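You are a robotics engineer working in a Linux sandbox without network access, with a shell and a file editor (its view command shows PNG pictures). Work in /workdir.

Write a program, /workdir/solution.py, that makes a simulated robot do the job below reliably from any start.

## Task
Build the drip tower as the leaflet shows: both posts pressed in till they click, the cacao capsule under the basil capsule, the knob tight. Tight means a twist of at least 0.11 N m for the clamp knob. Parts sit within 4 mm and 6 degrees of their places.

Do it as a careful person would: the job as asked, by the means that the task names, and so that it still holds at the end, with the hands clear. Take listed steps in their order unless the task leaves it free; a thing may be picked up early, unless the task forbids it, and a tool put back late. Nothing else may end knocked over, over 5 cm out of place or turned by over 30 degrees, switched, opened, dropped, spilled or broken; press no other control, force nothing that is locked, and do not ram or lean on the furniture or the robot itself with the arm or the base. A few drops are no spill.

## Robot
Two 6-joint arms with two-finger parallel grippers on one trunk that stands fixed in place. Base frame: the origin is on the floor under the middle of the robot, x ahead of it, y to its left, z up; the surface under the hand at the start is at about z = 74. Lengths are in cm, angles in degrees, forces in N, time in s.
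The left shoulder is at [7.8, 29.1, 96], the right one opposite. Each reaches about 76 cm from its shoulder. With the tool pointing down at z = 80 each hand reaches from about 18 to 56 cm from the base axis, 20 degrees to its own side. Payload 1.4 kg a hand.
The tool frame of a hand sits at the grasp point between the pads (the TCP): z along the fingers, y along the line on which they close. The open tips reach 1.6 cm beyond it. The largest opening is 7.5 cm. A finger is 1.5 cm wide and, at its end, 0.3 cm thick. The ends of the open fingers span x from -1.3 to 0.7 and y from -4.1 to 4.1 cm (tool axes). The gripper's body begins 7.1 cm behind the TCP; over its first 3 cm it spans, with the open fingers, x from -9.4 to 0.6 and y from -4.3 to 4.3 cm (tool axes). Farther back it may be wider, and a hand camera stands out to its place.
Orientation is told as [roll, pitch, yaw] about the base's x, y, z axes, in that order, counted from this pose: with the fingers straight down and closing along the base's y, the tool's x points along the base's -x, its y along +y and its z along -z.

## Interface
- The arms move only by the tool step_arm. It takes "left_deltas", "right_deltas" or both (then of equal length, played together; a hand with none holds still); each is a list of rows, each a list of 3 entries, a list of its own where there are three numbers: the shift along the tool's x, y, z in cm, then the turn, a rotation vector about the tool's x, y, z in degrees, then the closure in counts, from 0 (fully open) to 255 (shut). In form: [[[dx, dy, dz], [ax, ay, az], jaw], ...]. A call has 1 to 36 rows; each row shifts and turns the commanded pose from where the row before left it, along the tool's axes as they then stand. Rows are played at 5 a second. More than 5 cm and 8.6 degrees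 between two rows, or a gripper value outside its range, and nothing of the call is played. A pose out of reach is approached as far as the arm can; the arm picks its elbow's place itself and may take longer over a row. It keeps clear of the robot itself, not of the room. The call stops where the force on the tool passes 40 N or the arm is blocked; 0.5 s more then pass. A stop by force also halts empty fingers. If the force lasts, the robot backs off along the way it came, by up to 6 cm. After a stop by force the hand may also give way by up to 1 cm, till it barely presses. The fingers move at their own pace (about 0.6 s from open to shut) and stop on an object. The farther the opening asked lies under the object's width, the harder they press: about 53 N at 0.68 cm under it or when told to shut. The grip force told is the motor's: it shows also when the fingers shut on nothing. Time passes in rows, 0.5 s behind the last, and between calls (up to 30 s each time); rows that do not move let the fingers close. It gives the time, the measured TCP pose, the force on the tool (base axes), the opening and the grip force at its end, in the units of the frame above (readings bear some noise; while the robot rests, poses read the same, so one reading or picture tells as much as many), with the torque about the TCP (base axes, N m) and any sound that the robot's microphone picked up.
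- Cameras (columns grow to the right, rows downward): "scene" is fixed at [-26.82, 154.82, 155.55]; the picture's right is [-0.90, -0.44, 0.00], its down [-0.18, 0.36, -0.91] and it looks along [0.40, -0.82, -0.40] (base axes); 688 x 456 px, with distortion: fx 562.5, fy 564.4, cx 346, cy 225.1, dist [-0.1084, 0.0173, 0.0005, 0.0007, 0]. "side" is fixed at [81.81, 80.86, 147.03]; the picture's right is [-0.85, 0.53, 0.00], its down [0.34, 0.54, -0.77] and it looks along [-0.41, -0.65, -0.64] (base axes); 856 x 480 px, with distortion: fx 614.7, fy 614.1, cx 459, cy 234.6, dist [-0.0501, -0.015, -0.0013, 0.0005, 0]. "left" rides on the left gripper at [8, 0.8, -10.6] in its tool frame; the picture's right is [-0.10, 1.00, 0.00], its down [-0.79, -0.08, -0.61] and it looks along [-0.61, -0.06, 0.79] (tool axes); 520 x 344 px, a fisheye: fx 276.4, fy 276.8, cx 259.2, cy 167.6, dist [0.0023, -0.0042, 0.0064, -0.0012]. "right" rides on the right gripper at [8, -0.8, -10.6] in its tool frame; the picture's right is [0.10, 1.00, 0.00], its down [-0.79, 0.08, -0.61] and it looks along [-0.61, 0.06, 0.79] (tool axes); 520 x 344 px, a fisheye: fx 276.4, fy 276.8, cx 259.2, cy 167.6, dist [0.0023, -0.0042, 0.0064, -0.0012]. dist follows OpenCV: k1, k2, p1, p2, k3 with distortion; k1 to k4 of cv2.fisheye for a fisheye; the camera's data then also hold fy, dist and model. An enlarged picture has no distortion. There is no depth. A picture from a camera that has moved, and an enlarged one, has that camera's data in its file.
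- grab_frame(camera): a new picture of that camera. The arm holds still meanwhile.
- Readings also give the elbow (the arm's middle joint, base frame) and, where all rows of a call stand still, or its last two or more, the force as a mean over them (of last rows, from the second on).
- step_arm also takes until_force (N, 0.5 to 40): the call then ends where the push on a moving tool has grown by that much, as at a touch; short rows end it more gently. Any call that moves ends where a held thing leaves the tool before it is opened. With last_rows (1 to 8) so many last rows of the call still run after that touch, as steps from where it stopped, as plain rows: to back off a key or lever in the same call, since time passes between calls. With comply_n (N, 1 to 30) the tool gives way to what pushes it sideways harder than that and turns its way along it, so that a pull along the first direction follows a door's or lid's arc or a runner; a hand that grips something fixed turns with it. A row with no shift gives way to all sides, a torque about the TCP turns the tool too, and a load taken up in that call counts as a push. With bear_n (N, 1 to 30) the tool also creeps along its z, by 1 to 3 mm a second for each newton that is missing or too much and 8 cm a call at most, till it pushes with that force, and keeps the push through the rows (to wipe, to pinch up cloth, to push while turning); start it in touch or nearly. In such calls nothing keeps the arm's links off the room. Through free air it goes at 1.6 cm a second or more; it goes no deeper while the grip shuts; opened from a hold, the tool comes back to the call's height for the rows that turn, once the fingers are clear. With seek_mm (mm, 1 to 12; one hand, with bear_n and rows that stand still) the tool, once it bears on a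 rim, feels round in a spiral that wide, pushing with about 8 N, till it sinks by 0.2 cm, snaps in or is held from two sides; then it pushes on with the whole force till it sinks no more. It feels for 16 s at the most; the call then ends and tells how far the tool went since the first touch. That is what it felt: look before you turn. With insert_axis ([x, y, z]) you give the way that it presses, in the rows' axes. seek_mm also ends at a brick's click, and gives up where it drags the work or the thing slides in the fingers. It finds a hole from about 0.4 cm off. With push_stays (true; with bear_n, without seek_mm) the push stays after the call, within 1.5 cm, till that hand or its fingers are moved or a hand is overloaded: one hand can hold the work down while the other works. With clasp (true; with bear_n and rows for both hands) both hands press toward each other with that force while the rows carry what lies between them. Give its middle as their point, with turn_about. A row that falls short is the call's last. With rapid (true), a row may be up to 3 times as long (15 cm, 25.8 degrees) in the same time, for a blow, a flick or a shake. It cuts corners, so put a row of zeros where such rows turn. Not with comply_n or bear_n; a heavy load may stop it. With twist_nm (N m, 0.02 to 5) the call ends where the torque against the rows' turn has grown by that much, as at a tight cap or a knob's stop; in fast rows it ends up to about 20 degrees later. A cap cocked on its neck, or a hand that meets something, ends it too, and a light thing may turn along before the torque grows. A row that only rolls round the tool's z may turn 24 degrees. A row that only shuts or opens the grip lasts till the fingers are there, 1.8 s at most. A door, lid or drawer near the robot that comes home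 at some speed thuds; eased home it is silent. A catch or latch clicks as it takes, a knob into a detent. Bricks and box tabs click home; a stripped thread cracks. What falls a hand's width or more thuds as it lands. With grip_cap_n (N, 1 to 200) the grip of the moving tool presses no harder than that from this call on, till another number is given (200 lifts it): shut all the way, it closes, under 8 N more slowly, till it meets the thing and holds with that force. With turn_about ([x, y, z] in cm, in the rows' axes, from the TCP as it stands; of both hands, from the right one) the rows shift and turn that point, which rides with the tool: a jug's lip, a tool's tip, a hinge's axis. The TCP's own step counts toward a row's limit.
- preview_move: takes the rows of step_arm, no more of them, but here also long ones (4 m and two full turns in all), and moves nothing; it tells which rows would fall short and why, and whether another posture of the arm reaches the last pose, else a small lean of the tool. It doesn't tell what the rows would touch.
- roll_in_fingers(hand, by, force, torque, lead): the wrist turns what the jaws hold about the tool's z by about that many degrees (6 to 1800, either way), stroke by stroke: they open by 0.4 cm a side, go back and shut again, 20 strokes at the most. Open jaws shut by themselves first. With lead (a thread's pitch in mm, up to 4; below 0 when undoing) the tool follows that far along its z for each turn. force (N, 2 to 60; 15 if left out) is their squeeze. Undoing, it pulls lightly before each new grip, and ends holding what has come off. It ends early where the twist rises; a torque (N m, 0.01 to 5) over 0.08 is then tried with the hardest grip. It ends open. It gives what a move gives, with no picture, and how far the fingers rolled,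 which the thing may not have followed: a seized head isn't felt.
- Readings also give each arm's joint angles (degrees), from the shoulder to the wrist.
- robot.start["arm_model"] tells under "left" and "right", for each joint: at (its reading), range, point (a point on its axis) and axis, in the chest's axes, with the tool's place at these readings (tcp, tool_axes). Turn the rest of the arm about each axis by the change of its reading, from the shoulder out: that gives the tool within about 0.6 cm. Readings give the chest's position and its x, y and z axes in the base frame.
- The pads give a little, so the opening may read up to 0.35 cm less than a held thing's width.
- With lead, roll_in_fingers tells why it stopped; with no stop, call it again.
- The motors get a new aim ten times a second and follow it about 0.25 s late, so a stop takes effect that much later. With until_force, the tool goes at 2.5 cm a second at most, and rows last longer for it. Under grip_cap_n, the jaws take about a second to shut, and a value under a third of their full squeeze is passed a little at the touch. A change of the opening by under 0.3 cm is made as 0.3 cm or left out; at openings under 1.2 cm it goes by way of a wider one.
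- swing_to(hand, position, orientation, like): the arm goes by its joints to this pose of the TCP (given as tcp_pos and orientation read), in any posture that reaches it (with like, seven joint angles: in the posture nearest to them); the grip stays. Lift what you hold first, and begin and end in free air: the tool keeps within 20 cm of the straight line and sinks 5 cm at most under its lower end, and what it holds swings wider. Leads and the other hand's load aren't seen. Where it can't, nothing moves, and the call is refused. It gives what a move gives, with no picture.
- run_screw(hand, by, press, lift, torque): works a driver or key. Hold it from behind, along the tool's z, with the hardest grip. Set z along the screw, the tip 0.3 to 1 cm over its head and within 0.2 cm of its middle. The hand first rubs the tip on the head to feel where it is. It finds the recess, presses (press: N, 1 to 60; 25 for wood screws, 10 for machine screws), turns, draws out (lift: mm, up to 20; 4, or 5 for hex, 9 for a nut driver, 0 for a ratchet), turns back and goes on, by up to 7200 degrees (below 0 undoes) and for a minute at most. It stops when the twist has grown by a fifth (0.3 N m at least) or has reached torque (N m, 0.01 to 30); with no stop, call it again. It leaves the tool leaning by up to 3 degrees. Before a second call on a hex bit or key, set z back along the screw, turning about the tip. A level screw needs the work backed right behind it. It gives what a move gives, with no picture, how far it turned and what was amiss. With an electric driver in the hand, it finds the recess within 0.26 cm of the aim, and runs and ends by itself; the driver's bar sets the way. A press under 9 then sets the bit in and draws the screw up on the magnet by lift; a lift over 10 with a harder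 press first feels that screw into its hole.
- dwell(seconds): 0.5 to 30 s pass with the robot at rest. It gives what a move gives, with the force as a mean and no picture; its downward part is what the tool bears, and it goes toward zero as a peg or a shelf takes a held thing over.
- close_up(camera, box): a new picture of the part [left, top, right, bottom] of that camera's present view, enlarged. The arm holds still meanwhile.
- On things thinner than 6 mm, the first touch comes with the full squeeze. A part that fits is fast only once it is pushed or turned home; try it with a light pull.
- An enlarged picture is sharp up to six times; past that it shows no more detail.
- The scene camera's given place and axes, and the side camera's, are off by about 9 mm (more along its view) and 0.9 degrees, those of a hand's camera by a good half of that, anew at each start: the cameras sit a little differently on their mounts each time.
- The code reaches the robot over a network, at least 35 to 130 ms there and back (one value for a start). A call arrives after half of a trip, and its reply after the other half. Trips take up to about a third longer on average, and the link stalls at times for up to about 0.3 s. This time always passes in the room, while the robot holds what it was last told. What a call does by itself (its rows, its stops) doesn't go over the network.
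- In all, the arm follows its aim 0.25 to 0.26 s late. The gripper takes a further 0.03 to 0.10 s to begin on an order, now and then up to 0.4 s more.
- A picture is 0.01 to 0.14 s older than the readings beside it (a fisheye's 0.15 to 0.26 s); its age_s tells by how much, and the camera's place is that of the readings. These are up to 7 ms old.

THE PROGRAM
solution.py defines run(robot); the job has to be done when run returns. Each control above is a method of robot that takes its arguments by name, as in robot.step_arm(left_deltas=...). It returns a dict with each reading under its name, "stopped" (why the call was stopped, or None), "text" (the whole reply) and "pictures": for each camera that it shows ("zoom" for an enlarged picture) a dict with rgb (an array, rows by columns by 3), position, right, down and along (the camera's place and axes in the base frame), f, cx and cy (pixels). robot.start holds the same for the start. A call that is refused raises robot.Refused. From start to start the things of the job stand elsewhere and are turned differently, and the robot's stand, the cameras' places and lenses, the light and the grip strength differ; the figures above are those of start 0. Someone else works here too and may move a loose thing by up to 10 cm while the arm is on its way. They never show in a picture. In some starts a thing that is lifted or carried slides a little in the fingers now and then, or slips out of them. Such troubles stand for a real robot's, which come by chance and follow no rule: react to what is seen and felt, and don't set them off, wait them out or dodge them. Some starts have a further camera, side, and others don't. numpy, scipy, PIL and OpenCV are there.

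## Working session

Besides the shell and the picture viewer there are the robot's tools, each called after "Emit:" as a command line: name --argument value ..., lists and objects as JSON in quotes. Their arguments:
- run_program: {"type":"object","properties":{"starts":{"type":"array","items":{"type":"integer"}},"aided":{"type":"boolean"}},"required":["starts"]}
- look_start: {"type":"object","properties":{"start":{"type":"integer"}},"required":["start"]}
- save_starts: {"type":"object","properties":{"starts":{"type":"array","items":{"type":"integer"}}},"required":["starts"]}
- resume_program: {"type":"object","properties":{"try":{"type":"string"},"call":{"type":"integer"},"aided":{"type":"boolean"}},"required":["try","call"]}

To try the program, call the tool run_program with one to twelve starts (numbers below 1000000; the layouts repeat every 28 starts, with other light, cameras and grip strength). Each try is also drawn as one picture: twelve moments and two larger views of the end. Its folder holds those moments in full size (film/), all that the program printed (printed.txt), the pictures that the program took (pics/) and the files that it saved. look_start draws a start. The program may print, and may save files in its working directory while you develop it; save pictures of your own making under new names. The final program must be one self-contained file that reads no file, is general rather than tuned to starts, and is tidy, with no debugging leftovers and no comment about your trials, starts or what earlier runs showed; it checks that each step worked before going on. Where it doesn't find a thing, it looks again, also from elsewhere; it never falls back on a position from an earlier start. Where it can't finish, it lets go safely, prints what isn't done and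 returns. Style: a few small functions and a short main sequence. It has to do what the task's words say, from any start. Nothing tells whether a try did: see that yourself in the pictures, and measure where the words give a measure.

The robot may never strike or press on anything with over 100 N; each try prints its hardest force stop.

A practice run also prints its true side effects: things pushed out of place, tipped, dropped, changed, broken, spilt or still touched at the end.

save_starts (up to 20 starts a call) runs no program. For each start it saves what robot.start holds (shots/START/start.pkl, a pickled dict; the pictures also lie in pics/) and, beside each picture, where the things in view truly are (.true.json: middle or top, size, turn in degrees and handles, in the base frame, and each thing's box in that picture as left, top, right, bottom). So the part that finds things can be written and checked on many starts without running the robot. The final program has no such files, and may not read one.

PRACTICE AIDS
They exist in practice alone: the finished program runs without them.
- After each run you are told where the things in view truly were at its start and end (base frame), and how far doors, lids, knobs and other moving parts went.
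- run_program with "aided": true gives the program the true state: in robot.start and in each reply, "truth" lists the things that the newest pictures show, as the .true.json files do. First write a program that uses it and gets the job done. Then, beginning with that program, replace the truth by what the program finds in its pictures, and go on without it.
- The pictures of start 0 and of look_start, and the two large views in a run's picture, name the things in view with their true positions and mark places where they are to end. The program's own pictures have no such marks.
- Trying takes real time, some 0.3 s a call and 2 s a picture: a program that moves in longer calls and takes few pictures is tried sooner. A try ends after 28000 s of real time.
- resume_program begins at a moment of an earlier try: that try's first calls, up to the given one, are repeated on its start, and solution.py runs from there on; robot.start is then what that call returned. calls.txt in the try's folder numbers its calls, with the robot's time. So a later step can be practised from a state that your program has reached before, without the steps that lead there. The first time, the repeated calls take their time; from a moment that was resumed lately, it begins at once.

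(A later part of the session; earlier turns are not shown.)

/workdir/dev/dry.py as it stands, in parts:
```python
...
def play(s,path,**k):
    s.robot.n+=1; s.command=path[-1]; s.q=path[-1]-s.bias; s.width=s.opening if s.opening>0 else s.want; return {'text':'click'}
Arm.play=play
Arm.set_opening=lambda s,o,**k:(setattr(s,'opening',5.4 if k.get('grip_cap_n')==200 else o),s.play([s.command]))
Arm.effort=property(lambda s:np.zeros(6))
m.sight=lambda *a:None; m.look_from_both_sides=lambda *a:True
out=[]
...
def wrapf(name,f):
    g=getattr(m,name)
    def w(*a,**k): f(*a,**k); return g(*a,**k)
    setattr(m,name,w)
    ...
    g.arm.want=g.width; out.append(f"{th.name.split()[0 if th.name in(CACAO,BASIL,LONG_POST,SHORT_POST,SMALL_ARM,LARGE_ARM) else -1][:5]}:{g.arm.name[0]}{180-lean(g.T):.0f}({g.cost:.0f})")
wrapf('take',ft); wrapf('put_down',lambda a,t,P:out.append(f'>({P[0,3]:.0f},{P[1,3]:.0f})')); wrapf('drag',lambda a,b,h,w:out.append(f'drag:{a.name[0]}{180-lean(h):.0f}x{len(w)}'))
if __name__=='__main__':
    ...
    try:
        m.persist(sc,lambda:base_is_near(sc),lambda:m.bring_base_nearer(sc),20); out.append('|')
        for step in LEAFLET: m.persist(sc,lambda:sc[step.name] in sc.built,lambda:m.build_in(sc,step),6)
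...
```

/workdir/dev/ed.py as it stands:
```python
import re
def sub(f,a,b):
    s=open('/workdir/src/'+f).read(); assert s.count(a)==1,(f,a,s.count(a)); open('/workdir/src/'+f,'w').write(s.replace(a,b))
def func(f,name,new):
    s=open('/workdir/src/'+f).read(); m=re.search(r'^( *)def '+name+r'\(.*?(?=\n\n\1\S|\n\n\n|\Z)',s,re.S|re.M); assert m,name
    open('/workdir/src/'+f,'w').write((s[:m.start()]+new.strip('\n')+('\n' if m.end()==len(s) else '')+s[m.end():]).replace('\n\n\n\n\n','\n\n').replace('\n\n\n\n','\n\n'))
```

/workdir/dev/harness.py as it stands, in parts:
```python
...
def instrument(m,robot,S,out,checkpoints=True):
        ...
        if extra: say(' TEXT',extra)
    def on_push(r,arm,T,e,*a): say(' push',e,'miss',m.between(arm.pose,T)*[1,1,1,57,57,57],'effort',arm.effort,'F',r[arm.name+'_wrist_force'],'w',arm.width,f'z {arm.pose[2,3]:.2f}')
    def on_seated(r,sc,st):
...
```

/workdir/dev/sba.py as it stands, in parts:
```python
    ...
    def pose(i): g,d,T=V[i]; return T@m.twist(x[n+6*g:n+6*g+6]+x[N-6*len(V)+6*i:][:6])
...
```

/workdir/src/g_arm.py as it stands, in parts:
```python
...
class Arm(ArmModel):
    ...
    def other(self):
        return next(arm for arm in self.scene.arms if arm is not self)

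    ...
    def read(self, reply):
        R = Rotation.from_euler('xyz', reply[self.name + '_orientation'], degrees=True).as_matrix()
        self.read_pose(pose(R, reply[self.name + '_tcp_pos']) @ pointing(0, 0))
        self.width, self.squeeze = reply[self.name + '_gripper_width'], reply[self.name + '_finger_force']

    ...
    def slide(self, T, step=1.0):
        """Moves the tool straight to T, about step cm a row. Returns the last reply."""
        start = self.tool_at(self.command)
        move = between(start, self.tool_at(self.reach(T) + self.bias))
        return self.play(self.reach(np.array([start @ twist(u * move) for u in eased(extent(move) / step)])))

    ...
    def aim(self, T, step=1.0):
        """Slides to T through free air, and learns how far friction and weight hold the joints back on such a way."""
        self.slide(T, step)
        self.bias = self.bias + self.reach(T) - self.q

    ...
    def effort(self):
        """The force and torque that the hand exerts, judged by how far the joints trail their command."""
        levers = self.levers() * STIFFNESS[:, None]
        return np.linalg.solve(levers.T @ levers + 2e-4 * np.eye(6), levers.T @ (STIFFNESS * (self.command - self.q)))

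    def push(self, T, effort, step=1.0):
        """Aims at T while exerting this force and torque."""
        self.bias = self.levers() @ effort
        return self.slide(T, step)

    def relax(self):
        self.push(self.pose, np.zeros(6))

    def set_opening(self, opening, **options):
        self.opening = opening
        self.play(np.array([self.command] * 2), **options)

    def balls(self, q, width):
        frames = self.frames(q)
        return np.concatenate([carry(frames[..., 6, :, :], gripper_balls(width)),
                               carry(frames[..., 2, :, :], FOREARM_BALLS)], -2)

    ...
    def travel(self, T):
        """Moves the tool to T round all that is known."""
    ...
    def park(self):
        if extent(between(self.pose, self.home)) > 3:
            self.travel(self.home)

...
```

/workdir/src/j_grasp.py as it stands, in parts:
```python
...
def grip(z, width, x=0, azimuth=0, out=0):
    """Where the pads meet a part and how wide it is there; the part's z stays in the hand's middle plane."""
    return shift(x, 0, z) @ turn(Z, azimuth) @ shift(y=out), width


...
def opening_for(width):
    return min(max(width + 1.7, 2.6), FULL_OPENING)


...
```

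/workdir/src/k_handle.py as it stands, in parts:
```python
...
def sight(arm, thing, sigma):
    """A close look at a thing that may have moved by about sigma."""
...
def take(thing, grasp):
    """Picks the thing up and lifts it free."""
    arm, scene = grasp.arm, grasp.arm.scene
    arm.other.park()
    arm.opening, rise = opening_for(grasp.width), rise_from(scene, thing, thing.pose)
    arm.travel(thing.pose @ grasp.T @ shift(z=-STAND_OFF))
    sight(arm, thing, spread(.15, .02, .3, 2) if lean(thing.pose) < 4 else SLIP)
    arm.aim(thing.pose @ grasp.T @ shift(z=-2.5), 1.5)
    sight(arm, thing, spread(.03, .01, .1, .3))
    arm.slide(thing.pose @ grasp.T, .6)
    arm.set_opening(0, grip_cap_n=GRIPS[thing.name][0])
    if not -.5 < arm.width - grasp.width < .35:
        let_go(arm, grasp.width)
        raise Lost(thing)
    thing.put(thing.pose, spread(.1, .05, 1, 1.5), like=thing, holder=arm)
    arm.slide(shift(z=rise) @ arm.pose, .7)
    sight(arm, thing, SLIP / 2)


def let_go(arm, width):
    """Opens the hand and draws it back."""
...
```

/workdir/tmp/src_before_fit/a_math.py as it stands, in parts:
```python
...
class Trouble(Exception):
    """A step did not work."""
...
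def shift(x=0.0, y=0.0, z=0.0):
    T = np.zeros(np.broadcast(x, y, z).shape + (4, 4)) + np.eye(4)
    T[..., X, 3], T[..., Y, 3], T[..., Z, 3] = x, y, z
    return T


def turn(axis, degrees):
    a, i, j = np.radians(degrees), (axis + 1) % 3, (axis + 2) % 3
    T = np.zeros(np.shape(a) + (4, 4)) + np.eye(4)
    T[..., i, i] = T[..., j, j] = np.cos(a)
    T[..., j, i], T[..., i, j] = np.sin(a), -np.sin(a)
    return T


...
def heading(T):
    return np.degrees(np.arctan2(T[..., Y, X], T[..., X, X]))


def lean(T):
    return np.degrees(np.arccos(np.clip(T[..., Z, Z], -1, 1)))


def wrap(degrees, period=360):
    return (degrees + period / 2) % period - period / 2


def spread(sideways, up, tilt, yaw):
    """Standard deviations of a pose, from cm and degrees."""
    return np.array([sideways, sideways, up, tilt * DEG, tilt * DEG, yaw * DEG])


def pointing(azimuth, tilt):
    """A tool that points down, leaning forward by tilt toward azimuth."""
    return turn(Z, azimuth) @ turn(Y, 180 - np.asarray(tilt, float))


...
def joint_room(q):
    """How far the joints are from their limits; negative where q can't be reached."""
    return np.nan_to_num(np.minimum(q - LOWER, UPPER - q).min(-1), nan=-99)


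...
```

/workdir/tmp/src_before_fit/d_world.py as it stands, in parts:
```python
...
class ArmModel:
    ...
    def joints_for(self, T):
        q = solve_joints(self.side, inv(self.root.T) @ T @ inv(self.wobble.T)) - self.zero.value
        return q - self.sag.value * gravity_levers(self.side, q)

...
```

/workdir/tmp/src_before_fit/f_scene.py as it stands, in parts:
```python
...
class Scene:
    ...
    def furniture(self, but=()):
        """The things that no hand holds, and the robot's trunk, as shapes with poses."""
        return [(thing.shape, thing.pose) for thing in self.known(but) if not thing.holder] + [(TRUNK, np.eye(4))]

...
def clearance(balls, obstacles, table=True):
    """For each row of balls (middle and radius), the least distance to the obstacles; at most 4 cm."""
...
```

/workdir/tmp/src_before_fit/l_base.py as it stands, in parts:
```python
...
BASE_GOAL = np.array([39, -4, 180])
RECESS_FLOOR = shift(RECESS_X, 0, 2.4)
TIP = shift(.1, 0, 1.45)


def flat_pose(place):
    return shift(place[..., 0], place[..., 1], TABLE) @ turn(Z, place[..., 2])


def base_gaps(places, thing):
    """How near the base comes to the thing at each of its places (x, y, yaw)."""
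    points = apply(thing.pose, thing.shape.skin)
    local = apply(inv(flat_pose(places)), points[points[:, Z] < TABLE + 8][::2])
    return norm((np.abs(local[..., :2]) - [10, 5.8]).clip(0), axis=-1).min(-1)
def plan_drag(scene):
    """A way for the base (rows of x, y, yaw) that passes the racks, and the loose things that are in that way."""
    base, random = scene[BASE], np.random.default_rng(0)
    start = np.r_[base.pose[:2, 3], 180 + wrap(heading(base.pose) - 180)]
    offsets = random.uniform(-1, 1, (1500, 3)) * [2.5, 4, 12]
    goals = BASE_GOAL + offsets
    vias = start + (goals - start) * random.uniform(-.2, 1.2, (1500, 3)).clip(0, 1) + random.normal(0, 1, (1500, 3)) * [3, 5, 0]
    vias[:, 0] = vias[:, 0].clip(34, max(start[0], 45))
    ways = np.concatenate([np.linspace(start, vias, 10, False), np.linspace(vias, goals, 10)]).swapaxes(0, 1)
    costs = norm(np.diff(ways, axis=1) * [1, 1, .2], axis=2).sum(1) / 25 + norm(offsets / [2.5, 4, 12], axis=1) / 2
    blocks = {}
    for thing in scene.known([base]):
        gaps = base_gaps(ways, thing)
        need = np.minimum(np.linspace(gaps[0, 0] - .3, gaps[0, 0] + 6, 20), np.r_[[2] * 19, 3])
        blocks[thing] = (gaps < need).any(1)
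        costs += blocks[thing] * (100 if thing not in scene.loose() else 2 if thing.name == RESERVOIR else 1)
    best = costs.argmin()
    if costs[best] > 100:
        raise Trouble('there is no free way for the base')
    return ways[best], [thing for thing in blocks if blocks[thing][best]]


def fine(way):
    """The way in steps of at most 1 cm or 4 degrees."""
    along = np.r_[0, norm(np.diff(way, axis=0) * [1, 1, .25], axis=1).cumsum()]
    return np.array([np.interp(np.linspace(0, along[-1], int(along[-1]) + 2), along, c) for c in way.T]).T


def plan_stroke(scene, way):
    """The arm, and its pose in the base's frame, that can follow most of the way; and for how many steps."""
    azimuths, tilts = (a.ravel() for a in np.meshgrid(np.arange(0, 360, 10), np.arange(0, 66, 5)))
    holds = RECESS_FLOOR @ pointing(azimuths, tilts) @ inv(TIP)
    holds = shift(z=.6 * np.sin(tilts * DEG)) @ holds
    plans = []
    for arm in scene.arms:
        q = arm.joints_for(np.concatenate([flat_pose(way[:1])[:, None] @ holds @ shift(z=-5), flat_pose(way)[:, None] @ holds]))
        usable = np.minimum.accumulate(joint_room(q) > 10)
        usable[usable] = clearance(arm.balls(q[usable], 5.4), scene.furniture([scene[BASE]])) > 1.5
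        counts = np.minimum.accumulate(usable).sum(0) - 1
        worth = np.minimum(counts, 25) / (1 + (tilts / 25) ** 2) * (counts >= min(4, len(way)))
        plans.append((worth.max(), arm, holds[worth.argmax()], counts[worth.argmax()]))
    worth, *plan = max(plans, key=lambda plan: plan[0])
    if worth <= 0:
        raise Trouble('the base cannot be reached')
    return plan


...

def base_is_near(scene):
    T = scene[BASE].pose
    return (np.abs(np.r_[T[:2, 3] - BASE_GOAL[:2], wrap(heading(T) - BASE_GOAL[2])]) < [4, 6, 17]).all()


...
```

View /workdir/runs/016_start1/film.png

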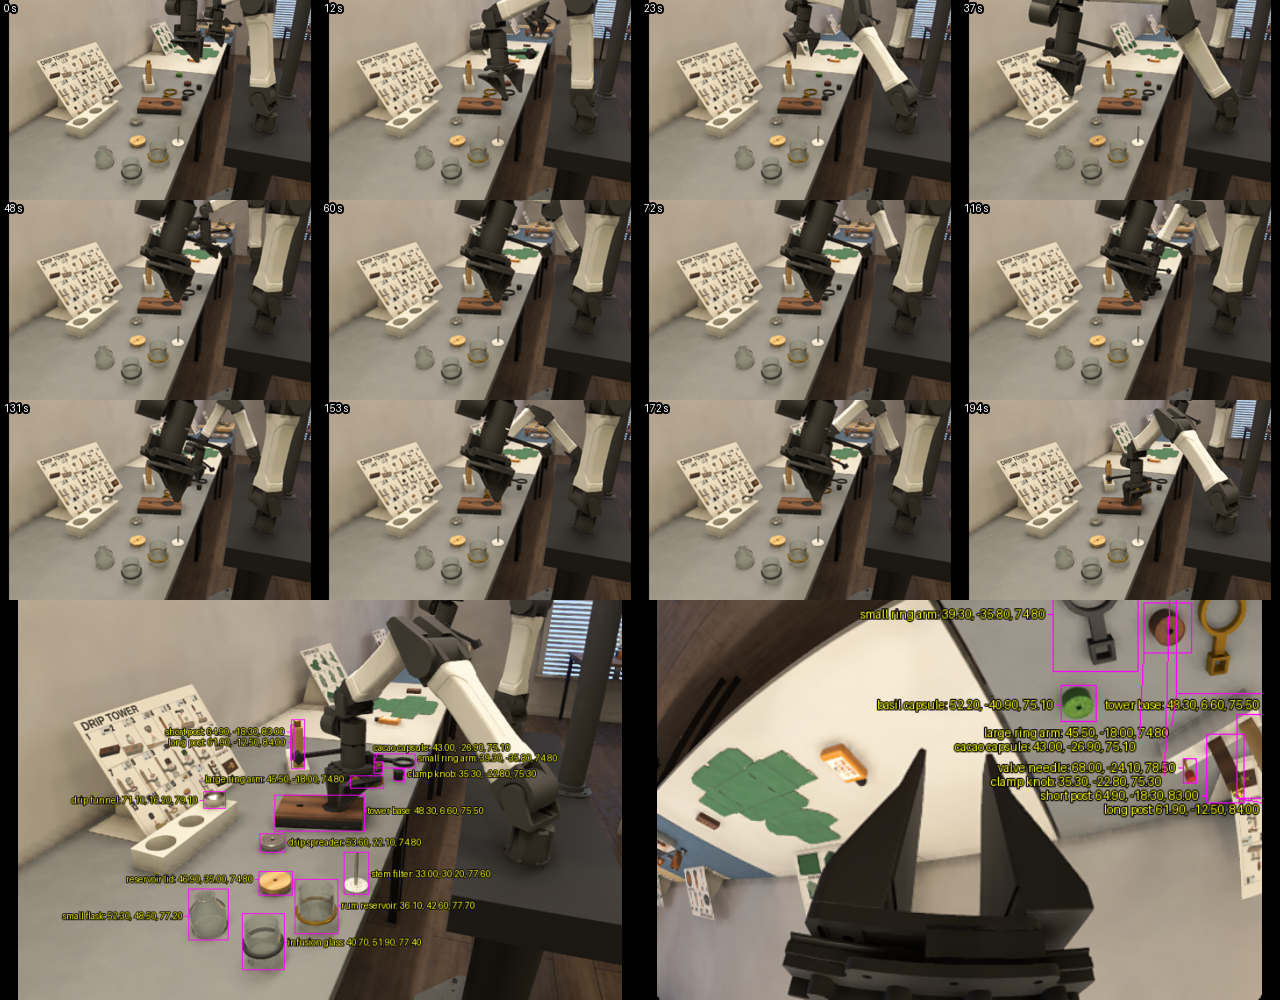

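```bash
cd /workdir/dev; python - <<'E'
from ed import *
sub('l_base.py','''RECESS_FLOOR = shift(RECESS_X, 0, 2.4)
TIP = shift(.1, 0, 1.45)
''','''BASE_METRIC = np.array([1, 1, 9 * DEG])  # weighs x, y and yaw as friction does
BASE_WALL = 2.8                          # between the recess and a long side
BASE_HOLDS = np.array([shift(RECESS_X, y, 2.4 + .3 * np.sin(tilt * DEG)) @ pointing(azimuth, tilt) @ shift(-.4, 0, -1.45)
                       for y in (4.4, -4.4) for azimuth in (0, 180) for tilt in range(0, 66, 5)])
''')
func('l_base.py','flat_pose','''
def flat_pose(place):
    return shift(place[..., 0], place[..., 1], TABLE) @ turn(Z, place[..., 2])


def flat_place(thing):
    return np.r_[thing.pose[:2, 3], heading(thing.pose) % 360]
''')
sub('l_base.py',"start = np.r_[base.pose[:2, 3], 180 + wrap(heading(base.pose) - 180)]","start = flat_place(base)")
func('l_base.py','fine','''
def fine(way):
    """The way in steps of at most 1 cm."""
    along = np.r_[0, norm(np.diff(way, axis=0) * BASE_METRIC, axis=1).cumsum()]
    return np.array([np.interp(np.linspace(0, along[-1], int(along[-1]) + 2), along, c) for c in way.T]).T
''')
func('l_base.py','plan_stroke','''
def plan_stroke(scene, way):
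    """The arm, and its pose in the base's frame, that can follow most of the way; and for how many steps."""
    plans, tools = [], flat_pose(way)[:, None] @ BASE_HOLDS
    for arm in scene.arms:
        q = arm.joints_for(np.concatenate([tools[:1] @ shift(z=-5), tools]))
        usable = np.minimum.accumulate(joint_room(q) > 10)
        usable[usable] = clearance(arm.balls(q[usable], 4.5), scene.furniture([scene[BASE]])) > 1
        counts = np.minimum.accumulate(usable).sum(0) - 1
        worth = np.minimum(counts, 25) / (1 + ((170 - lean(BASE_HOLDS)) / 25) ** 2 + 10 / joint_room(q[1]).clip(1))
        worth *= counts >= min(4, len(way))
        plans.append((worth.max(), arm, BASE_HOLDS[worth.argmax()], counts[worth.argmax()]))
    worth, *plan = max(plans, key=lambda plan: plan[0])
    if worth <= 0:
        raise Trouble('the base cannot be reached')
    return plan
''')
func('l_base.py','drag','''
def draw_along(arm, base, way):
    """Draws the held base along the way, a centimetre at a time, with no more force than it takes."""
    force = 6
    for _ in range(len(way) + 12):
        place = flat_place(base)
        move = way[min(norm((way - place) * BASE_METRIC, axis=1).argmin() + 3, len(way) - 1)] - place
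        length = norm(move * BASE_METRIC)
        if length < 1 or force > 26 or abs(arm.width - BASE_WALL) > .6:
            return
        pull = np.r_[force * move[:2] / length, 0]
        torque = np.cross((base.pose - arm.pose @ PAD)[:3, 3], pull) + [0, 0, force * move[Z] * BASE_METRIC[Z] ** 2 / DEG / length]
        arm.push(flat_pose(place + move / length) @ inv(base.T), np.r_[pull - [0, 0, 2], torque / 100])
        force += np.clip(2.5 - 2.5 * norm((flat_place(base) - place) * BASE_METRIC), -2, 2)


def drag(arm, base, hold, way):
    """Pinches the base by the wall of its recess and draws it along the way."""
    arm.other.park()
    arm.opening = opening_for(BASE_WALL)
    arm.travel(base.pose @ hold @ shift(z=-5))
    sight(arm, base, spread(.15, 0, 0, 1))
    arm.aim(shift(z=1.2) @ base.pose @ hold)
    arm.slide(shift(z=-.3) @ base.pose @ hold, .3)
    arm.grip(60)
    base.put(base.pose, spread(.1, 0, 0, 1), like=base, holder=arm)
    draw_along(arm, base, way)
    arm.relax()
    base.put(flat_pose(flat_place(base)), spread(.7, 0, 0, 5))
    let_go(arm, BASE_WALL)
    sight(arm, base, spread(.3, 0, 0, 2))
''')
func('l_base.py','base_is_near','''
def base_is_near(scene):
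    return (np.abs(flat_place(scene[BASE]) - BASE_GOAL) < [4, 6, 17]).all()
''')
sub('g_arm.py','    def balls(self, q, width):','''    def grip(self, force):
        """Shuts the fingers gently, then presses with this force."""
        for cap in sorted({min(force, 20), force}):
            self.set_opening(0, grip_cap_n=cap)

    def balls(self, q, width):''')
sub('k_handle.py','arm.set_opening(0, grip_cap_n=GRIPS[thing.name][0])','arm.grip(GRIPS[thing.name][0])')
s=open('harness.py').read()
s=s.replace("'effort',arm.effort,","'eff',arm.effort[:3],")
open('harness.py','w').write(s)
s=open('dry.py').read()
s=s.replace("Arm.set_opening=lambda s,o,**k:(setattr(s,'opening',5.4 if k.get('grip_cap_n')==200 else o),s.play([s.command]))\n","")
s=s.replace("wrapf('drag',lambda a,b,h,w:out.append(f'drag:{a.name[0]}{180-lean(h):.0f}x{len(w)}'))","wrapf('drag',lambda a,b,h,w:(setattr(a,'want',2.8),out.append(f'drag:{a.name[0]}{180-lean(h):.0f}x{len(w)}')))")
open('dry.py','w').write(s)
E
export OMP_NUM_THREADS=1 OPENBLAS_NUM_THREADS=1; (timeout 500 python dry.py 0 2 4 6 8 10 12 14 16 18 > ../tmp/d1 2>&1 &); timeout 500 python dry.py 1 3 5 7 9 11 13 15 17 19; sleep 5; cat ../tmp/d1
```

```text
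1 12s small:r15(1) >(42,-38) large:r15(2) >(51,-17) drag:l10x15 | flask:l20(1) funne:l45(3) long:r35(2) small:r25(2) short:r35(3) glass:l25(2) filte:l25(2) cacao:r20(2) basil:r25(2) sprea:l25(2) large:r30(3) knob:l35(2) reser:l30(2) lid:l35(2) needl:r40(4)
3 9s sprea:r15(1) >(37,-20) drag:r10x18 | flask:r20(1) funne:l20(1) long:r20(2) small:r10(6) short:r30(2) glass:l30(2) filte:l30(2) cacao:l25(2) basil:l25(2) sprea:r20(2) large:r5(4) FAIL there is no free way for the right arm @build_in/set_aside/w/take/travel
5 8s drag:l15x23 | flask:l15(1) funne:l20(1) long:r45(4) small:r15(4) short:r35(3) glass:l35(2) filte:l25(2) cacao:r25(2) basil:r25(2) sprea:r25(2) large:r15(2) >(48,-20) large:r30(3) knob:r35(2) reser:l40(2) lid:l35(2) needl:r40(4)
7 3s basil:r10(1) >(34,-20) small:l10(5) >(45,43) FAIL the base cannot be reached @bring_base_nearer/plan_stroke
9 12s basil:r20(1) >(43,-20) drag:l10x19 | flask:l10(2) funne:l20(1) long:r35(3) small:r10(2) >(48,-35) small:r25(2) short:r30(3) glass:l25(2) filte:l25(2) cacao:r20(2) basil:r20(2) sprea:l20(2) large:l20(6) >(54,19) large:l15(1) >(45,13) large:r30(3) knob:r35(2) reser:l30(2) lid:l35(2) needl:r40(4)
11 9s sprea:r15(1) >(43,-32) small:r10(2) >(45,-44) drag:r25x28 | flask:l15(1) funne:l35(2) long:r35(2) small:r25(2) short:r30(2) glass:l25(2) filte:l35(3) cacao:r20(2) basil:r25(2) sprea:r20(2) FAIL the large ring arm cannot be taken from where it is @build_in/set_aside
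13 10s filte:l20(1) >(40,46) drag:l10x22 | flask:l15(1) funne:l40(2) long:r30(2) small:r25(2) short:r30(2) glass:l50(4) filte:l25(2) cacao:r25(2) basil:r40(4) sprea:l25(2) large:r30(3) knob:r30(2) FAIL the rum reservoir cannot be taken from where it is @build_in/set_aside
15 10s lid:l15(1) >(40,22) drag:l10x25 | flask:l15(1) funne:l20(1) long:r50(4) small:l25(2) short:r40(3) glass:l35(2) filte:l40(3) cacao:r25(2) basil:r20(2) sprea:l20(2) large:r15(2) >(48,-20) large:r15(1) >(48,-20) large:r15(1) >(48,-20) large:r15(1) >(48,-20) large:r15(1) >(48,-20) large:r15(1) >(48,-20) FAIL it took too many tries @
17 10s drag:r10x24 | flask:r20(1) funne:l20(1) long:r30(2) small:r20(3) short:r30(2) glass:l35(2) filte:l25(2) cacao:r25(2) basil:r20(2) sprea:l25(2) large:r10(2) >(48,-20) large:r30(3) knob:r30(3) reser:l30(2) lid:r35(2) needl:r40(4)
19 6s drag:l15x20 drag:r10x6 | flask:l20(1) funne:l20(1) long:r35(2) small:r20(2) short:r30(2) glass:r30(2) filte:l25(2) cacao:r20(2) basil:r25(2) FAIL the drip spreader cannot be taken from where it is @build_in/set_aside
0 11s small:r15(1) >(48,-29) large:r15(3) >(45,-44) drag:l10x24 | flask:l20(1) funne:l25(1) long:r40(3) small:r25(2) short:r35(2) glass:l25(2) filte:l50(4) cacao:r20(2) basil:l25(2) sprea:l20(2) large:r30(3) knob:r30(2) reser:l30(2) lid:l35(3) needl:r40(4)
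2 9s small:r15(1) >(42,-26) drag:r20x24 | flask:l15(1) funne:l25(1) long:r45(4) small:r20(2) short:r45(3) glass:l45(3) filte:l25(2) cacao:r20(2) basil:r20(2) sprea:l25(2) large:r15(7) >(48,-21) large:r30(3) knob:r35(2) reser:l30(2) lid:l35(2) needl:r50(5)
4 11s small:r10(2) >(45,-41) drag:l15x19 | flask:l20(1) funne:l20(1) long:r55(5) small:r25(2) short:r45(3) glass:l35(2) filte:l25(2) cacao:r20(2) basil:r25(2) sprea:r20(2) large:r30(2) knob:l45(3) reser:l30(2) lid:r35(2) needl:r40(4)
6 15s knob:r15(1) >(43,-38) flask:r15(1) >(34,-44) drag:l10x17 | flask:r15(1) funne:l20(1) long:r20(2) small:r15(5) short:r30(2) glass:l30(2) filte:l25(2) cacao:r30(3) basil:r25(2) sprea:l20(2) large:r30(3) knob:r35(2) reser:l30(2) lid:r35(2) needl:r40(4)
8 11s small:r10(2) >(42,-17) filte:l20(1) >(43,40) drag:r15x19 | flask:r20(1) funne:l25(2) long:r25(2) small:r20(2) short:r30(2) glass:l25(2) filte:l25(2) cacao:r40(3) basil:r20(2) sprea:l25(2) large:r30(3) knob:r35(2) reser:l35(2) lid:l35(3) needl:r40(4)
10 3s flask:l15(1) >(34,16) drag:r55x12 FAIL the base cannot be reached @bring_base_nearer/plan_stroke
12 13s flask:l15(1) >(43,43) large:r10(3) >(48,-38) drag:l10x29 | flask:l20(1) funne:l25(1) long:r35(2) small:l20(3) short:r35(2) glass:l30(2) filte:l25(2) cacao:r20(2) basil:r20(2) sprea:l20(2) large:r30(3) knob:r35(2) reser:l30(2) lid:r45(3) needl:r40(4)
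14 12s large:r15(1) >(45,-38) drag:r15x20 | flask:l15(1) funne:l20(1) long:r25(2) small:r5(3) >(45,-17) small:r25(2) short:r30(2) glass:l25(2) filte:l30(2) cacao:r20(2) basil:r20(3) sprea:l20(4) large:r30(3) knob:r35(2) reser:l40(2) lid:r35(2) needl:r40(4)
```

Emit:
run_program --starts '[1,4]' --aided true

```text
start 1: the program ran to its end; ended at 503 s after 346 calls; force stops 0; side effects: dt post low is still touched; picture: runs/017_start1/film.png
truly, at the start (base frame, cm): tower base middle [48.4, 6.6, 75.5], turned -167.0 degrees; small flask middle [52.3, 48.5, 77.2], turned -114.0 degrees; drip funnel middle [71.1, 16.2, 79.1], turned -93.0 degrees; small ring arm middle [39.7, -12.2, 74.8], turned -90.0 degrees; large ring arm middle [49.5, -9.9, 74.8], turned -88.0 degrees; infusion glass middle [40.7, 51.9, 77.4], turned -91.0 degrees; stem filter middle [33.0, 30.2, 77.6], turned -171.0 degrees; cacao capsule middle [43.0, -26.9, 75.1], turned 116.0 degrees; basil capsule middle [52.2, -40.9, 75.1], turned -11.0 degrees; drip spreader middle [53.6, 22.1, 74.8], turned -80.0 degrees; rum reservoir middle [36.1, 42.6, 77.7], turned 30.0 degrees; reservoir lid middle [46.9, 35.0, 74.8], turned -73.0 degrees; valve needle middle [68.0, -24.1, 78.5], turned -62.0 degrees; long post middle [61.9, -12.5, 84.0], turned -62.0 degrees; short post middle [64.9, -18.3, 83.0], turned -62.0 degrees; clamp knob middle [35.3, -22.8, 75.3], turned -105.0 degrees
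truly, at the end (base frame, cm): tower base middle [40.3, -3.6, 75.5], turned -173.0 degrees; small flask middle [37.0, -4.1, 79.6], turned 159.0 degrees; drip funnel middle [37.0, -4.1, 83.5], turned -113.0 degrees; small ring arm middle [39.3, -35.6, 74.8], turned 179.0 degrees; large ring arm middle [45.7, -17.7, 74.8], turned 179.0 degrees; infusion glass middle [40.7, 51.9, 77.4], turned -91.0 degrees; stem filter middle [33.0, 30.2, 77.6], turned -171.0 degrees; cacao capsule middle [43.0, -26.9, 75.1], turned 116.0 degrees; basil capsule middle [52.2, -40.9, 75.1], turned -11.0 degrees; drip spreader middle [53.6, 22.1, 74.8], turned -80.0 degrees; rum reservoir middle [36.1, 42.6, 77.7], turned 30.0 degrees; reservoir lid middle [46.9, 35.0, 74.8], turned -73.0 degrees; valve needle middle [67.9, -24.1, 78.5], turned -62.0 degrees; long post middle [45.2, -3.1, 85.0], turned -82.0 degrees; short post middle [64.9, -18.3, 83.0], turned -62.0 degrees; clamp knob middle [35.3, -22.8, 75.3], turned -105.0 degrees
ended: Trouble('the long post does not go in')
2 built; calls 346 wall 451 cpu 48

start 4: the program ran to its end; ended at 432 s after 317 calls; force stops 0; side effects: dt post low is still touched; picture: runs/017_start4/film.png
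truly, at the start (base frame, cm): tower base middle [54.6, 4.5, 75.5], turned -173.0 degrees; small flask middle [48.3, 18.7, 77.2], turned -19.0 degrees; drip funnel middle [57.2, 28.0, 79.1], turned -90.0 degrees; small ring arm middle [30.8, -1.0, 74.8], turned 20.0 degrees; large ring arm middle [50.7, -14.7, 74.8], turned -172.0 degrees; infusion glass middle [66.0, 25.9, 77.4], turned 65.0 degrees; stem filter middle [45.4, 40.7, 77.6], turned -148.0 degrees; cacao capsule middle [42.0, -27.7, 75.1], turned -114.0 degrees; basil capsule middle [55.4, -37.1, 75.1], turned -146.0 degrees; drip spreader middle [35.9, 9.0, 74.8], turned -85.0 degrees; rum reservoir middle [47.2, 52.4, 77.7], turned 30.0 degrees; reservoir lid middle [35.5, 20.7, 74.8], turned -146.0 degrees; valve needle middle [66.6, -20.3, 78.5], turned -99.0 degrees; long post middle [68.6, -7.4, 84.0], turned -99.0 degrees; short post middle [67.6, -13.8, 83.0], turned -99.0 degrees; clamp knob middle [30.8, -30.2, 75.3], turned 38.0 degrees
truly, at the end (base frame, cm): tower base middle [41.6, -2.4, 75.5], turned -174.0 degrees; small flask middle [38.2, -2.8, 79.7], turned -43.0 degrees; drip funnel middle [38.3, -2.9, 83.6], turned -145.0 degrees; small ring arm middle [40.7, -41.2, 74.8], turned 180.0 degrees; large ring arm middle [50.7, -14.7, 74.8], turned -172.0 degrees; infusion glass middle [66.0, 25.9, 77.4], turned 65.0 degrees; stem filter middle [45.4, 40.7, 77.6], turned -148.0 degrees; cacao capsule middle [42.0, -27.7, 75.1], turned -114.0 degrees; basil capsule middle [55.4, -37.1, 75.1], turned -146.0 degrees; drip spreader middle [35.9, 9.0, 74.8], turned -85.0 degrees; rum reservoir middle [47.2, 52.4, 77.7], turned 30.0 degrees; reservoir lid middle [35.5, 20.7, 74.8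], turned -146.0 degrees; valve needle middle [66.6, -20.3, 78.5], turned -98.0 degrees; long post middle [46.6, -1.9, 82.5], turned -84.0 degrees; short post middle [67.5, -13.8, 83.0], turned -98.0 degrees; clamp knob middle [30.8, -30.2, 75.3], turned 38.0 degrees
ended: Trouble('stopped in row 8 (right hand): the arm was blocked; the commanded pose is now the measured one')
2 built; calls 317 wall 414 cpu 47
```

```bash
cd /workdir; cat > dev/lg <<'E'
#!/bin/bash
# lg RUN [from] [to]: the trace without tracebacks
grep -E '^ *[0-9]+ ' /workdir/runs/$1*/log.txt | awk -v a=${2:-0} -v b=${3:-99999} '$1>=a&&$1<=b' | sed -E 's/ +/ /g; s/\[ /[/g; s/ \]/]/g; s/\b0\./\./g' | cut -c1-${W:-190}
E
chmod +x dev/lg; dev/lg 017_start1 140; echo; dev/lg 017_start4 235
```

```text
 141 look right arm:.81/143 caps:.93/69 knob:.74/30
 142 bring_base_nearer
 142 drag left tower base
 146 look left base:.85/163 spre:.83/29
 151 push [-3.34 -4.99 -2. -.15 .1 -.32] miss [.34 -.27 -.05 -.56 -.43 -1.07] eff [-10.74 -4.99 -2.04] F [5.4, 8.1, 1.3] w 2.92 z 78.14
 152 push [-3.8 -5.44 -2. -.17 .12 -.32] miss [.52 -.52 -.08 -.31 -.2 -.21] eff [-8.11 -8.21 -1.95] F [.2, 9.7, 2.8] w 2.92 z 78.14
 153 push [-4.74 -6.9 -2. -.21 .14 -.4] miss [.21 -.32 -.02 -.58 -.7 -.8] eff [-9.03 -8.52 -2.1] F [2.0, 10.0, 2.6] w 2.92 z 78.15
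 154 push [-4.82 -7.48 -2. -.23 .15 -.4] miss [.3 -.18 .01 -.47 -.44 .34] eff [-9.94 -7.71 -2.3] F [7.6, 8.5, 3.2] w 2.92 z 78.20
 155 push [-5.69 -7.83 -2. -.24 .17 -.51] miss [.43 -.46 -.02 -.6 -.63 .07] eff [-9.09 -11.27 -2.16] F [6.8, 10.0, 2.6] w 2.92 z 78.19
 156 push [-6.33 -9.07 -2. -.28 .19 -.58] miss [-.03 .07 .08 -1.07 -1.08 .58] eff [-8.35 -10.15 -2.22] F [5.8, 6.7, -3.1] w 2.92 z 78.21
 157 push [-6.53 -8.38 -2. -.25 .2 -.65] miss [.18 -.08 .06 -.65 -.83 .65] eff [-11.25 -8.35 -2.46] F [13.1, 6.7, 1.4] w 2.9 z 78.22
 158 push [-7. -8.39 -2. -.25 .21 -.73] miss [-.06 -. .08 -.54 -1.09 .57] eff [-11.46 -7.23 -2.55] F [7.2, 6.3, 4.7] w 2.92 z 78.21
 159 push [-6.66 -8.27 -2. -.25 .2 -.76] miss [-.06 .13 .09 -.71 -.87 .64] eff [-9.46 -7.45 -2.41] F [10.9, 5.1, -.1] w 2.92 z 78.22
 160 push [-6.64 -7.64 -2. -.23 .2 -.76] miss [.25 -.23 .01 -.33 -.85 1.03] eff [-12.09 -7.37 -2.4] F [2.3, 10.5, -.1] w 2.92 z 78.18
 161 push [-7.12 -8.42 -2. -.26 .22 -.84] miss [-.13 .14 .11 -1.25 -1.17 .74] eff [-5.27 -11.86 -2.11] F [7.3, 6.4, -1.8] w 2.92 z 78.22
 162 push [-6.77 -7.75 -2. -.23 .2 -.82] miss [.02 -.04 .08 -.58 -.93 1.07] eff [-8.42 -8.67 -2.41] F [5.8, 9.0, 3.2] w 2.92 z 78.22
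 163 push [-6.74 -7.9 -2. -.24 .2 -.84] miss [-.06 .07 .08 -.66 -1.02 1.09] eff [-9.12 -7.5 -2.38] F [4.3, 9.5, 3.0] w 2.9 z 78.21
 164 push [-6.62 -7.66 -2. -.23 .2 -.85] miss [-.1 .05 .09 -.57 -1.21 .87] eff [-10.87 -5.61 -2.54] F [1.9, 11.3, 2.8] w 2.92 z 78.21
 165 push [-6.23 -7.57 -2. -.23 .19 -.83] miss [.16 -.08 .06 -.81 -1.13 1.12] eff [-10.19 -7.96 -2.37] F [7.0, 7.1, 2.2] w 2.9 z 78.22
 166 push [-6.65 -7.49 -2. -.23 .2 -.91] miss [-.07 .12 .12 -.68 -1.15 .61] eff [-11.87 -4.14 -2.72] F [4.7, 6.4, -2.7] w 2.92 z 78.25
 167 push [. . . . . .] miss [.15 -.22 -.1 .56 .23 .48] eff [-1.28 .58 .16] F [-2.1, 2.4, -.2] w 2.88 z 78.17
 167 let_go left 2.80
 168 push [. . . . . .] miss [.03 -.04 -.01 .11 .11 .09] eff [.26 -.25 .02] F [-1.6, 1.9, .6] w 2.88 z 78.16
 172 look left base:.77/188 arm:.94/170
 172 base [40.44 -2.88] -172 wanted [39.34 -3.85 182.71] true [40.3, -3.6, 75.5] yaw-173.0 tilt0 z[74.0, 77.0]
 173 build_in small flask
 173 take small flask left tilt20 cost1.1
 176 look left flas:.90/103
 179 look left flas:.88/100
 185 look left flas:.81/93
 185 held w 5.68 f 21.5 [-.2 -.04 .12 -.04 .11 -.03]
 185 insert left small flask
 188 line_up left small flask
 190 look left base:.90/61 flas:.68/66
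 191 look right base:.90/96 flas:.66/39
 195 drop [-.05 -.02 -.76] x 4 -> [-.08 -.05 .02]
 197 look left base:.85/55 flas:.55/79
 198 look right base:.90/94 flas:.65/38
 200 lowered to .08 [.17 -.21] effort [-7.89 9.68 -4.8] true [37.0, -4.3, 79.8] yaw159.0 tilt3 z[76.3, 83.3]
 200 let_go left 5.70
 201 push [. . . . . .] miss [.07 .1 .08 -.03 . -.1] eff [-.59 1.38 -.61] F [-1.0, -.3, -.5] w 5.68 z 80.36
 205 look left base:.87/64 flas:.92/102
 206 look right base:.90/77 flas:.78/86
 206 seated small flask [-.09 .09 .03] lean .3 yaw 90.2 z 76.43 true [36.9, -4.1, 79.6] yaw159.0 tilt0 z[76.4, 82.9]
 207 build_in drip funnel
 207 take drip funnel left tilt45 cost3.4
 211 look left funn:.90/44 rack:.95/22
 214 look left funn:.91/55 rack:.93/23
 219 look left funn:.88/50 rack:.90/24
 219 held w 4.8 f 16.5 [-.06 .09 .62 .59 .13 -.11]
 219 insert left drip funnel
 222 line_up left drip funnel
 224 look left flas:.88/88 funn:.97/50 base:.94/37
 225 look right flas:.73/80 funn:.90/43 base:.93/14
 227 drop [.04 .05 -.71] x 2 -> [-.06 -.01 -.02]
 229 look left flas:.84/74 funn:.91/50 base:.91/37
 230 look right flas:.76/68 funn:.86/46 base:.89/16
 232 lowered to -.03 [.09 -.12] effort [-.3 .7 -4.75] true [37.0, -4.2, 83.6] yaw-113.0 tilt0 z[82.0, 85.1]
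 232 let_go left 4.90
 233 push [. . . . . .] miss [-. .06 .06 .04 -.2 -.07] eff [-.43 1.38 -.99] F [-1.4, .6, -1.1] w 4.8 z 84.84
 237 look left flas:.86/38 funn:.83/53 base:.92/35
 238 look right flas:.88/33 funn:.84/53 base:.86/23
 238 seated drip funnel [-.04 .04 -.01] lean .4 yaw 59.8 z 82.00 true [37.0, -4.1, 83.5] yaw-113.0 tilt0 z[82.0, 85.1]
 239 build_in long post
 239 take long post right tilt35 cost2.2
 243 look right post:.87/90 need:.85/15 post:.86/94 rack:.97/41
 246 look right post:.92/64 need:.95/27 post:.85/93 rack:.97/43
 252 look right post:.92/45 need:.95/26 post:.88/92 rack:.99/32
 252 held w 2.76 f 53.6 [. .09 .55 .27 .25 -.02]
 252 insert right long post
 255 line_up right long post
 257 look left base:.87/81 post:.94/33 flas:.86/16 arm:.86/52
 258 look right base:.91/20 post:.90/16 funn:.97/12
 261 drop [.56 .41 -.42] x 3 -> [-.01 -.02 -.07]
 263 look left base:.88/82 post:.92/36 flas:.87/16 arm:.85/48
 264 look right base:.98/19 post:1.00/14 funn:.97/14
 265 drop [.11 -.1 -.04] x 1 -> [.01 .01 .12]
 267 look left base:.90/81 post:.91/36 flas:.88/16 arm:.91/43
 268 look right base:1.00/18 post:1.00/14 funn:.97/14
 272 drop [.09 -.03 .1] x 4 -> [.03 .04 -.02]
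 274 look left base:.90/81 post:.91/36 flas:.90/16 arm:.89/44
 275 look right base:1.01/19 post:.98/14 funn:.96/14
 277 drop [.12 -.01 .02] x 2 -> [.02 -.05 .08]
 279 wiggle at z 86.65
 280 -> z 86.64
 280 lowered to 1.83 [.06 -.02] effort [-.95 -2.14 -8.19] true [45.3, -2.9, 84.4] yaw-82.0 tilt1 z[76.7, 92.0]
 281 line_up right long post
 283 look left base:.90/81 post:.94/36 flas:.90/16 arm:.89/45
 284 look right base:.98/19 post:.98/14 funn:.94/14
 287 drop [.34 .23 .07] x 3 -> [.05 -.03 -.01]
 289 look left base:.89/81 post:.92/36 flas:.88/16 arm:.89/47
 290 look right base:1.00/19 post:.98/15 funn:.96/13
 294 drop [.07 -.05 -.02] x 4 -> [-.01 -.1 -.13]
 296 look left base:.90/82 post:.92/36 flas:.91/16 arm:.92/41
 297 look right base:1.00/19 post:.98/16 funn:.98/13
 299 drop [.1 -.14 -.1] x 2 -> [-.04 -.04 .]
 301 look left base:.90/82 post:.92/36 flas:.89/16 arm:.89/42
 302 look right base:1.00/19 post:.99/14 funn:.96/14
 305 drop [.07 -.08 .03] x 3 -> [-. -.04 -.]
 307 wiggle at z 86.67
 308 -> z 86.64
 308 lowered to 1.84 [.03 .02] effort [1.42 . -6.18] true [45.3, -2.9, 84.4] yaw-82.0 tilt1 z[76.8, 92.0]
 309 line_up right long post
 311 look left base:.90/82 post:.94/36 flas:.90/16 arm:.94/40
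 312 look right base:.99/19 post:.97/15 funn:.98/14
 316 drop [.31 .28 -.06] x 4 -> [-. -.03 .01]
 318 look left base:.90/82 post:.92/36 flas:.84/16 arm:.93/41
 319 look right base:.99/19 post:.99/14 funn:.96/14
 320 drop [.09 -.1 .05] x 1 -> [-.01 .06 -.]
 322 look left base:.90/81 post:.91/36 flas:.84/16 arm:.88/46
 323 look right base:1.00/20 post:.92/15 funn:.93/14
 325 wiggle at z 86.64
 326 -> z 86.64
 326 lowered to 1.84 [.1 .01] effort [-3.79 -4.41 -8.12] true [45.3, -2.9, 84.4] yaw-82.0 tilt1 z[76.8, 92.0]
 327 line_up right long post
 329 look left base:.90/81 post:.94/36 flas:.83/16 arm:.93/43
 330 look right base:1.00/18 post:.98/14 funn:.97/14
 333 drop [.35 .31 .07] x 3 -> [.01 -. .07]
 335 look left base:.90/81 post:.88/36 flas:.83/16 arm:.89/45
 336 look right base:1.00/18 post:.99/14 funn:.95/14
 339 drop [.13 -.07 .04] x 3 -> [-.04 -.02 -.]
 341 look left base:.90/81 post:.93/36 flas:.83/16 arm:.92/43
 342 look right base:.99/19 post:.99/14 funn:.96/14
 344 wiggle at z 86.61
 345 -> z 86.63
 345 lowered to 1.84 [.08 -.03] effort [-2.45 -3.16 -8.48] true [45.3, -3.0, 84.4] yaw-82.0 tilt1 z[76.7, 92.0]
 346 !! Trouble the long post does not go in
 346 Traceback (most recent call last):

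 235 look right flas:.81/69 funn:.88/41 base:.93/19
 237 lowered to -.05 [.11 -.08] effort [-9.16 10.36 -6.22] true [38.3, -2.9, 83.6] yaw-145.0 tilt0 z[82.0, 85.1]
 237 let_go left 4.90
 238 push [. . . . . .] miss [-.02 .01 .07 . -.2 -.] eff [-1.39 1.51 -.88] F [-1.0, 1.1, -.7] w 4.92 z 85.33
 242 look left flas:.92/43 funn:.90/56 base:.88/51
 243 look right flas:.81/35 funn:.87/55 base:.88/23
 243 seated drip funnel [-.03 .02 -.02] lean .6 yaw 29.9 z 82.01 true [38.3, -2.9, 83.5] yaw-145.0 tilt0 z[82.0, 85.1]
 244 build_in long post
 244 take long post right tilt55 cost4.8
 248 look right post:.92/51 post:.84/94 rack:.82/23
 251 look right post:.93/39 post:.88/95 rack:.78/24
 257 look right post:.94/35 post:.83/88 rack:.70/19
 257 held w 2.76 f 48.3 [-.05 .05 .02 -.1 .27 -.42]
 257 insert right long post
 260 line_up right long post
 262 look left base:.86/81 post:.93/35 flas:.80/16 arm:.82/31
 263 look right base:.00/0 post:.00/9 funn:.87/14
 265 drop [.57 .71 -.22] x 2 -> [-.01 -.06 -.]
 267 look left base:.84/83 post:.90/36 flas:.83/16 arm:.79/34
 268 look right base:.00/0 post:.00/8 funn:.80/13
 269 drop [.1 -.03 .06] x 1 -> [-.04 -.01 -.01]
 271 look left base:.86/83 post:.93/36 flas:.79/16 arm:.79/34
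 272 look right base:.00/0 post:.00/8 funn:.89/13
 274 wiggle at z 86.93
 275 -> z 86.97
 275 lowered to 1.91 [.73 .11] effort [2.18 -.31 -6.5] true [46.9, -1.8, 84.5] yaw-84.0 tilt2 z[76.8, 92.1]
 276 line_up right long post
 278 look left base:.84/83 post:.95/35 flas:.90/16 arm:.88/26
 279 look right base:.00/0 post:.00/8 funn:.88/14
 280 drop [.78 .47 -.11] x 1 -> [-.05 .01 .05]
 282 look left base:.88/82 post:.91/36 flas:.83/16 arm:.81/31
 283 look right base:.00/0 post:.00/6 funn:.75/18
 285 wiggle at z 86.85
 286 -> z 86.87
 286 lowered to 1.92 [.81 .16] effort [2.16 -1.05 -5.16] true [46.9, -1.9, 84.4] yaw-85.0 tilt2 z[76.8, 92.1]
 287 line_up right long post
 289 look left base:.85/83 post:.96/35 flas:.90/16 arm:.81/32
 290 look right base:.00/0 post:.00/8 funn:.84/14
 292 drop [.93 .31 -.22] x 2 -> [-.06 -.03 .01]
 294 look left base:.87/82 post:.93/36 flas:.92/16 arm:.80/33
 295 look right base:.00/0 post:.00/9 funn:.93/19
 297 wiggle at z 86.76
 298 -> z 86.78
 298 lowered to 1.89 [.85 .12] effort [2.19 -.9 -5.11] true [46.9, -2.0, 84.4] yaw-85.0 tilt2 z[76.8, 92.1]
 299 line_up right long post
 301 look left base:.86/82 post:.95/35 flas:.87/16 arm:.84/31
 302 look right base:.00/0 post:.00/6 funn:.86/19
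 304 drop [.88 .54 -.09] x 2 -> [-.01 -.04 -.]
 306 look left base:.87/82 post:.92/36 flas:.87/16 arm:.81/32
 307 look right base:.00/0 post:.00/4
 309 wiggle at z 86.62
 310 -> z 85.84
 311 wiggle at z 85.59
 312 -> z 85.34
 312 lowered to .49 [.71 .03] effort [2.35 1.15 -2.32] true [46.9, -2.1, 83.1] yaw-85.0 tilt2 z[75.4, 90.7]
 312 press_home right
 313 push [0 0 -8 0 0 0] miss [-.38 -.22 -.22 .51 -.22 .06] eff [-3.66 -3.1 -3.14] F [3.7, 2.9, 1.5] w 2.76 z 84.94
 314 push [0 0 -12 0 0 0] miss [-.43 -.28 -.01 .54 -.54 .31] eff [-1.66 -2.96 -9.55] F [2.3, 1.7, 7.0] w 2.76 z 84.54
 315 push [0 0 -16 0 0 0] miss [-.39 -.24 .15 .7 -.45 .6] eff [1.41 .2 -14.89] F [-2.0, -.6, 14.9] w 2.76 z 84.24
 316 TEXT ['heard: snap']
 316 push [0 0 -20 0 0 0] miss [-.41 -.37 .21 .96 -.68 1.28] eff [.95 -1.2 -19.68] F [-.9, .1, 18.0] w 2.76 z 83.95
 317 !! Trouble stopped in row 8 (right hand): the arm was blocked; the commanded pose is now the measured one
 317 Traceback (most recent call last):
```

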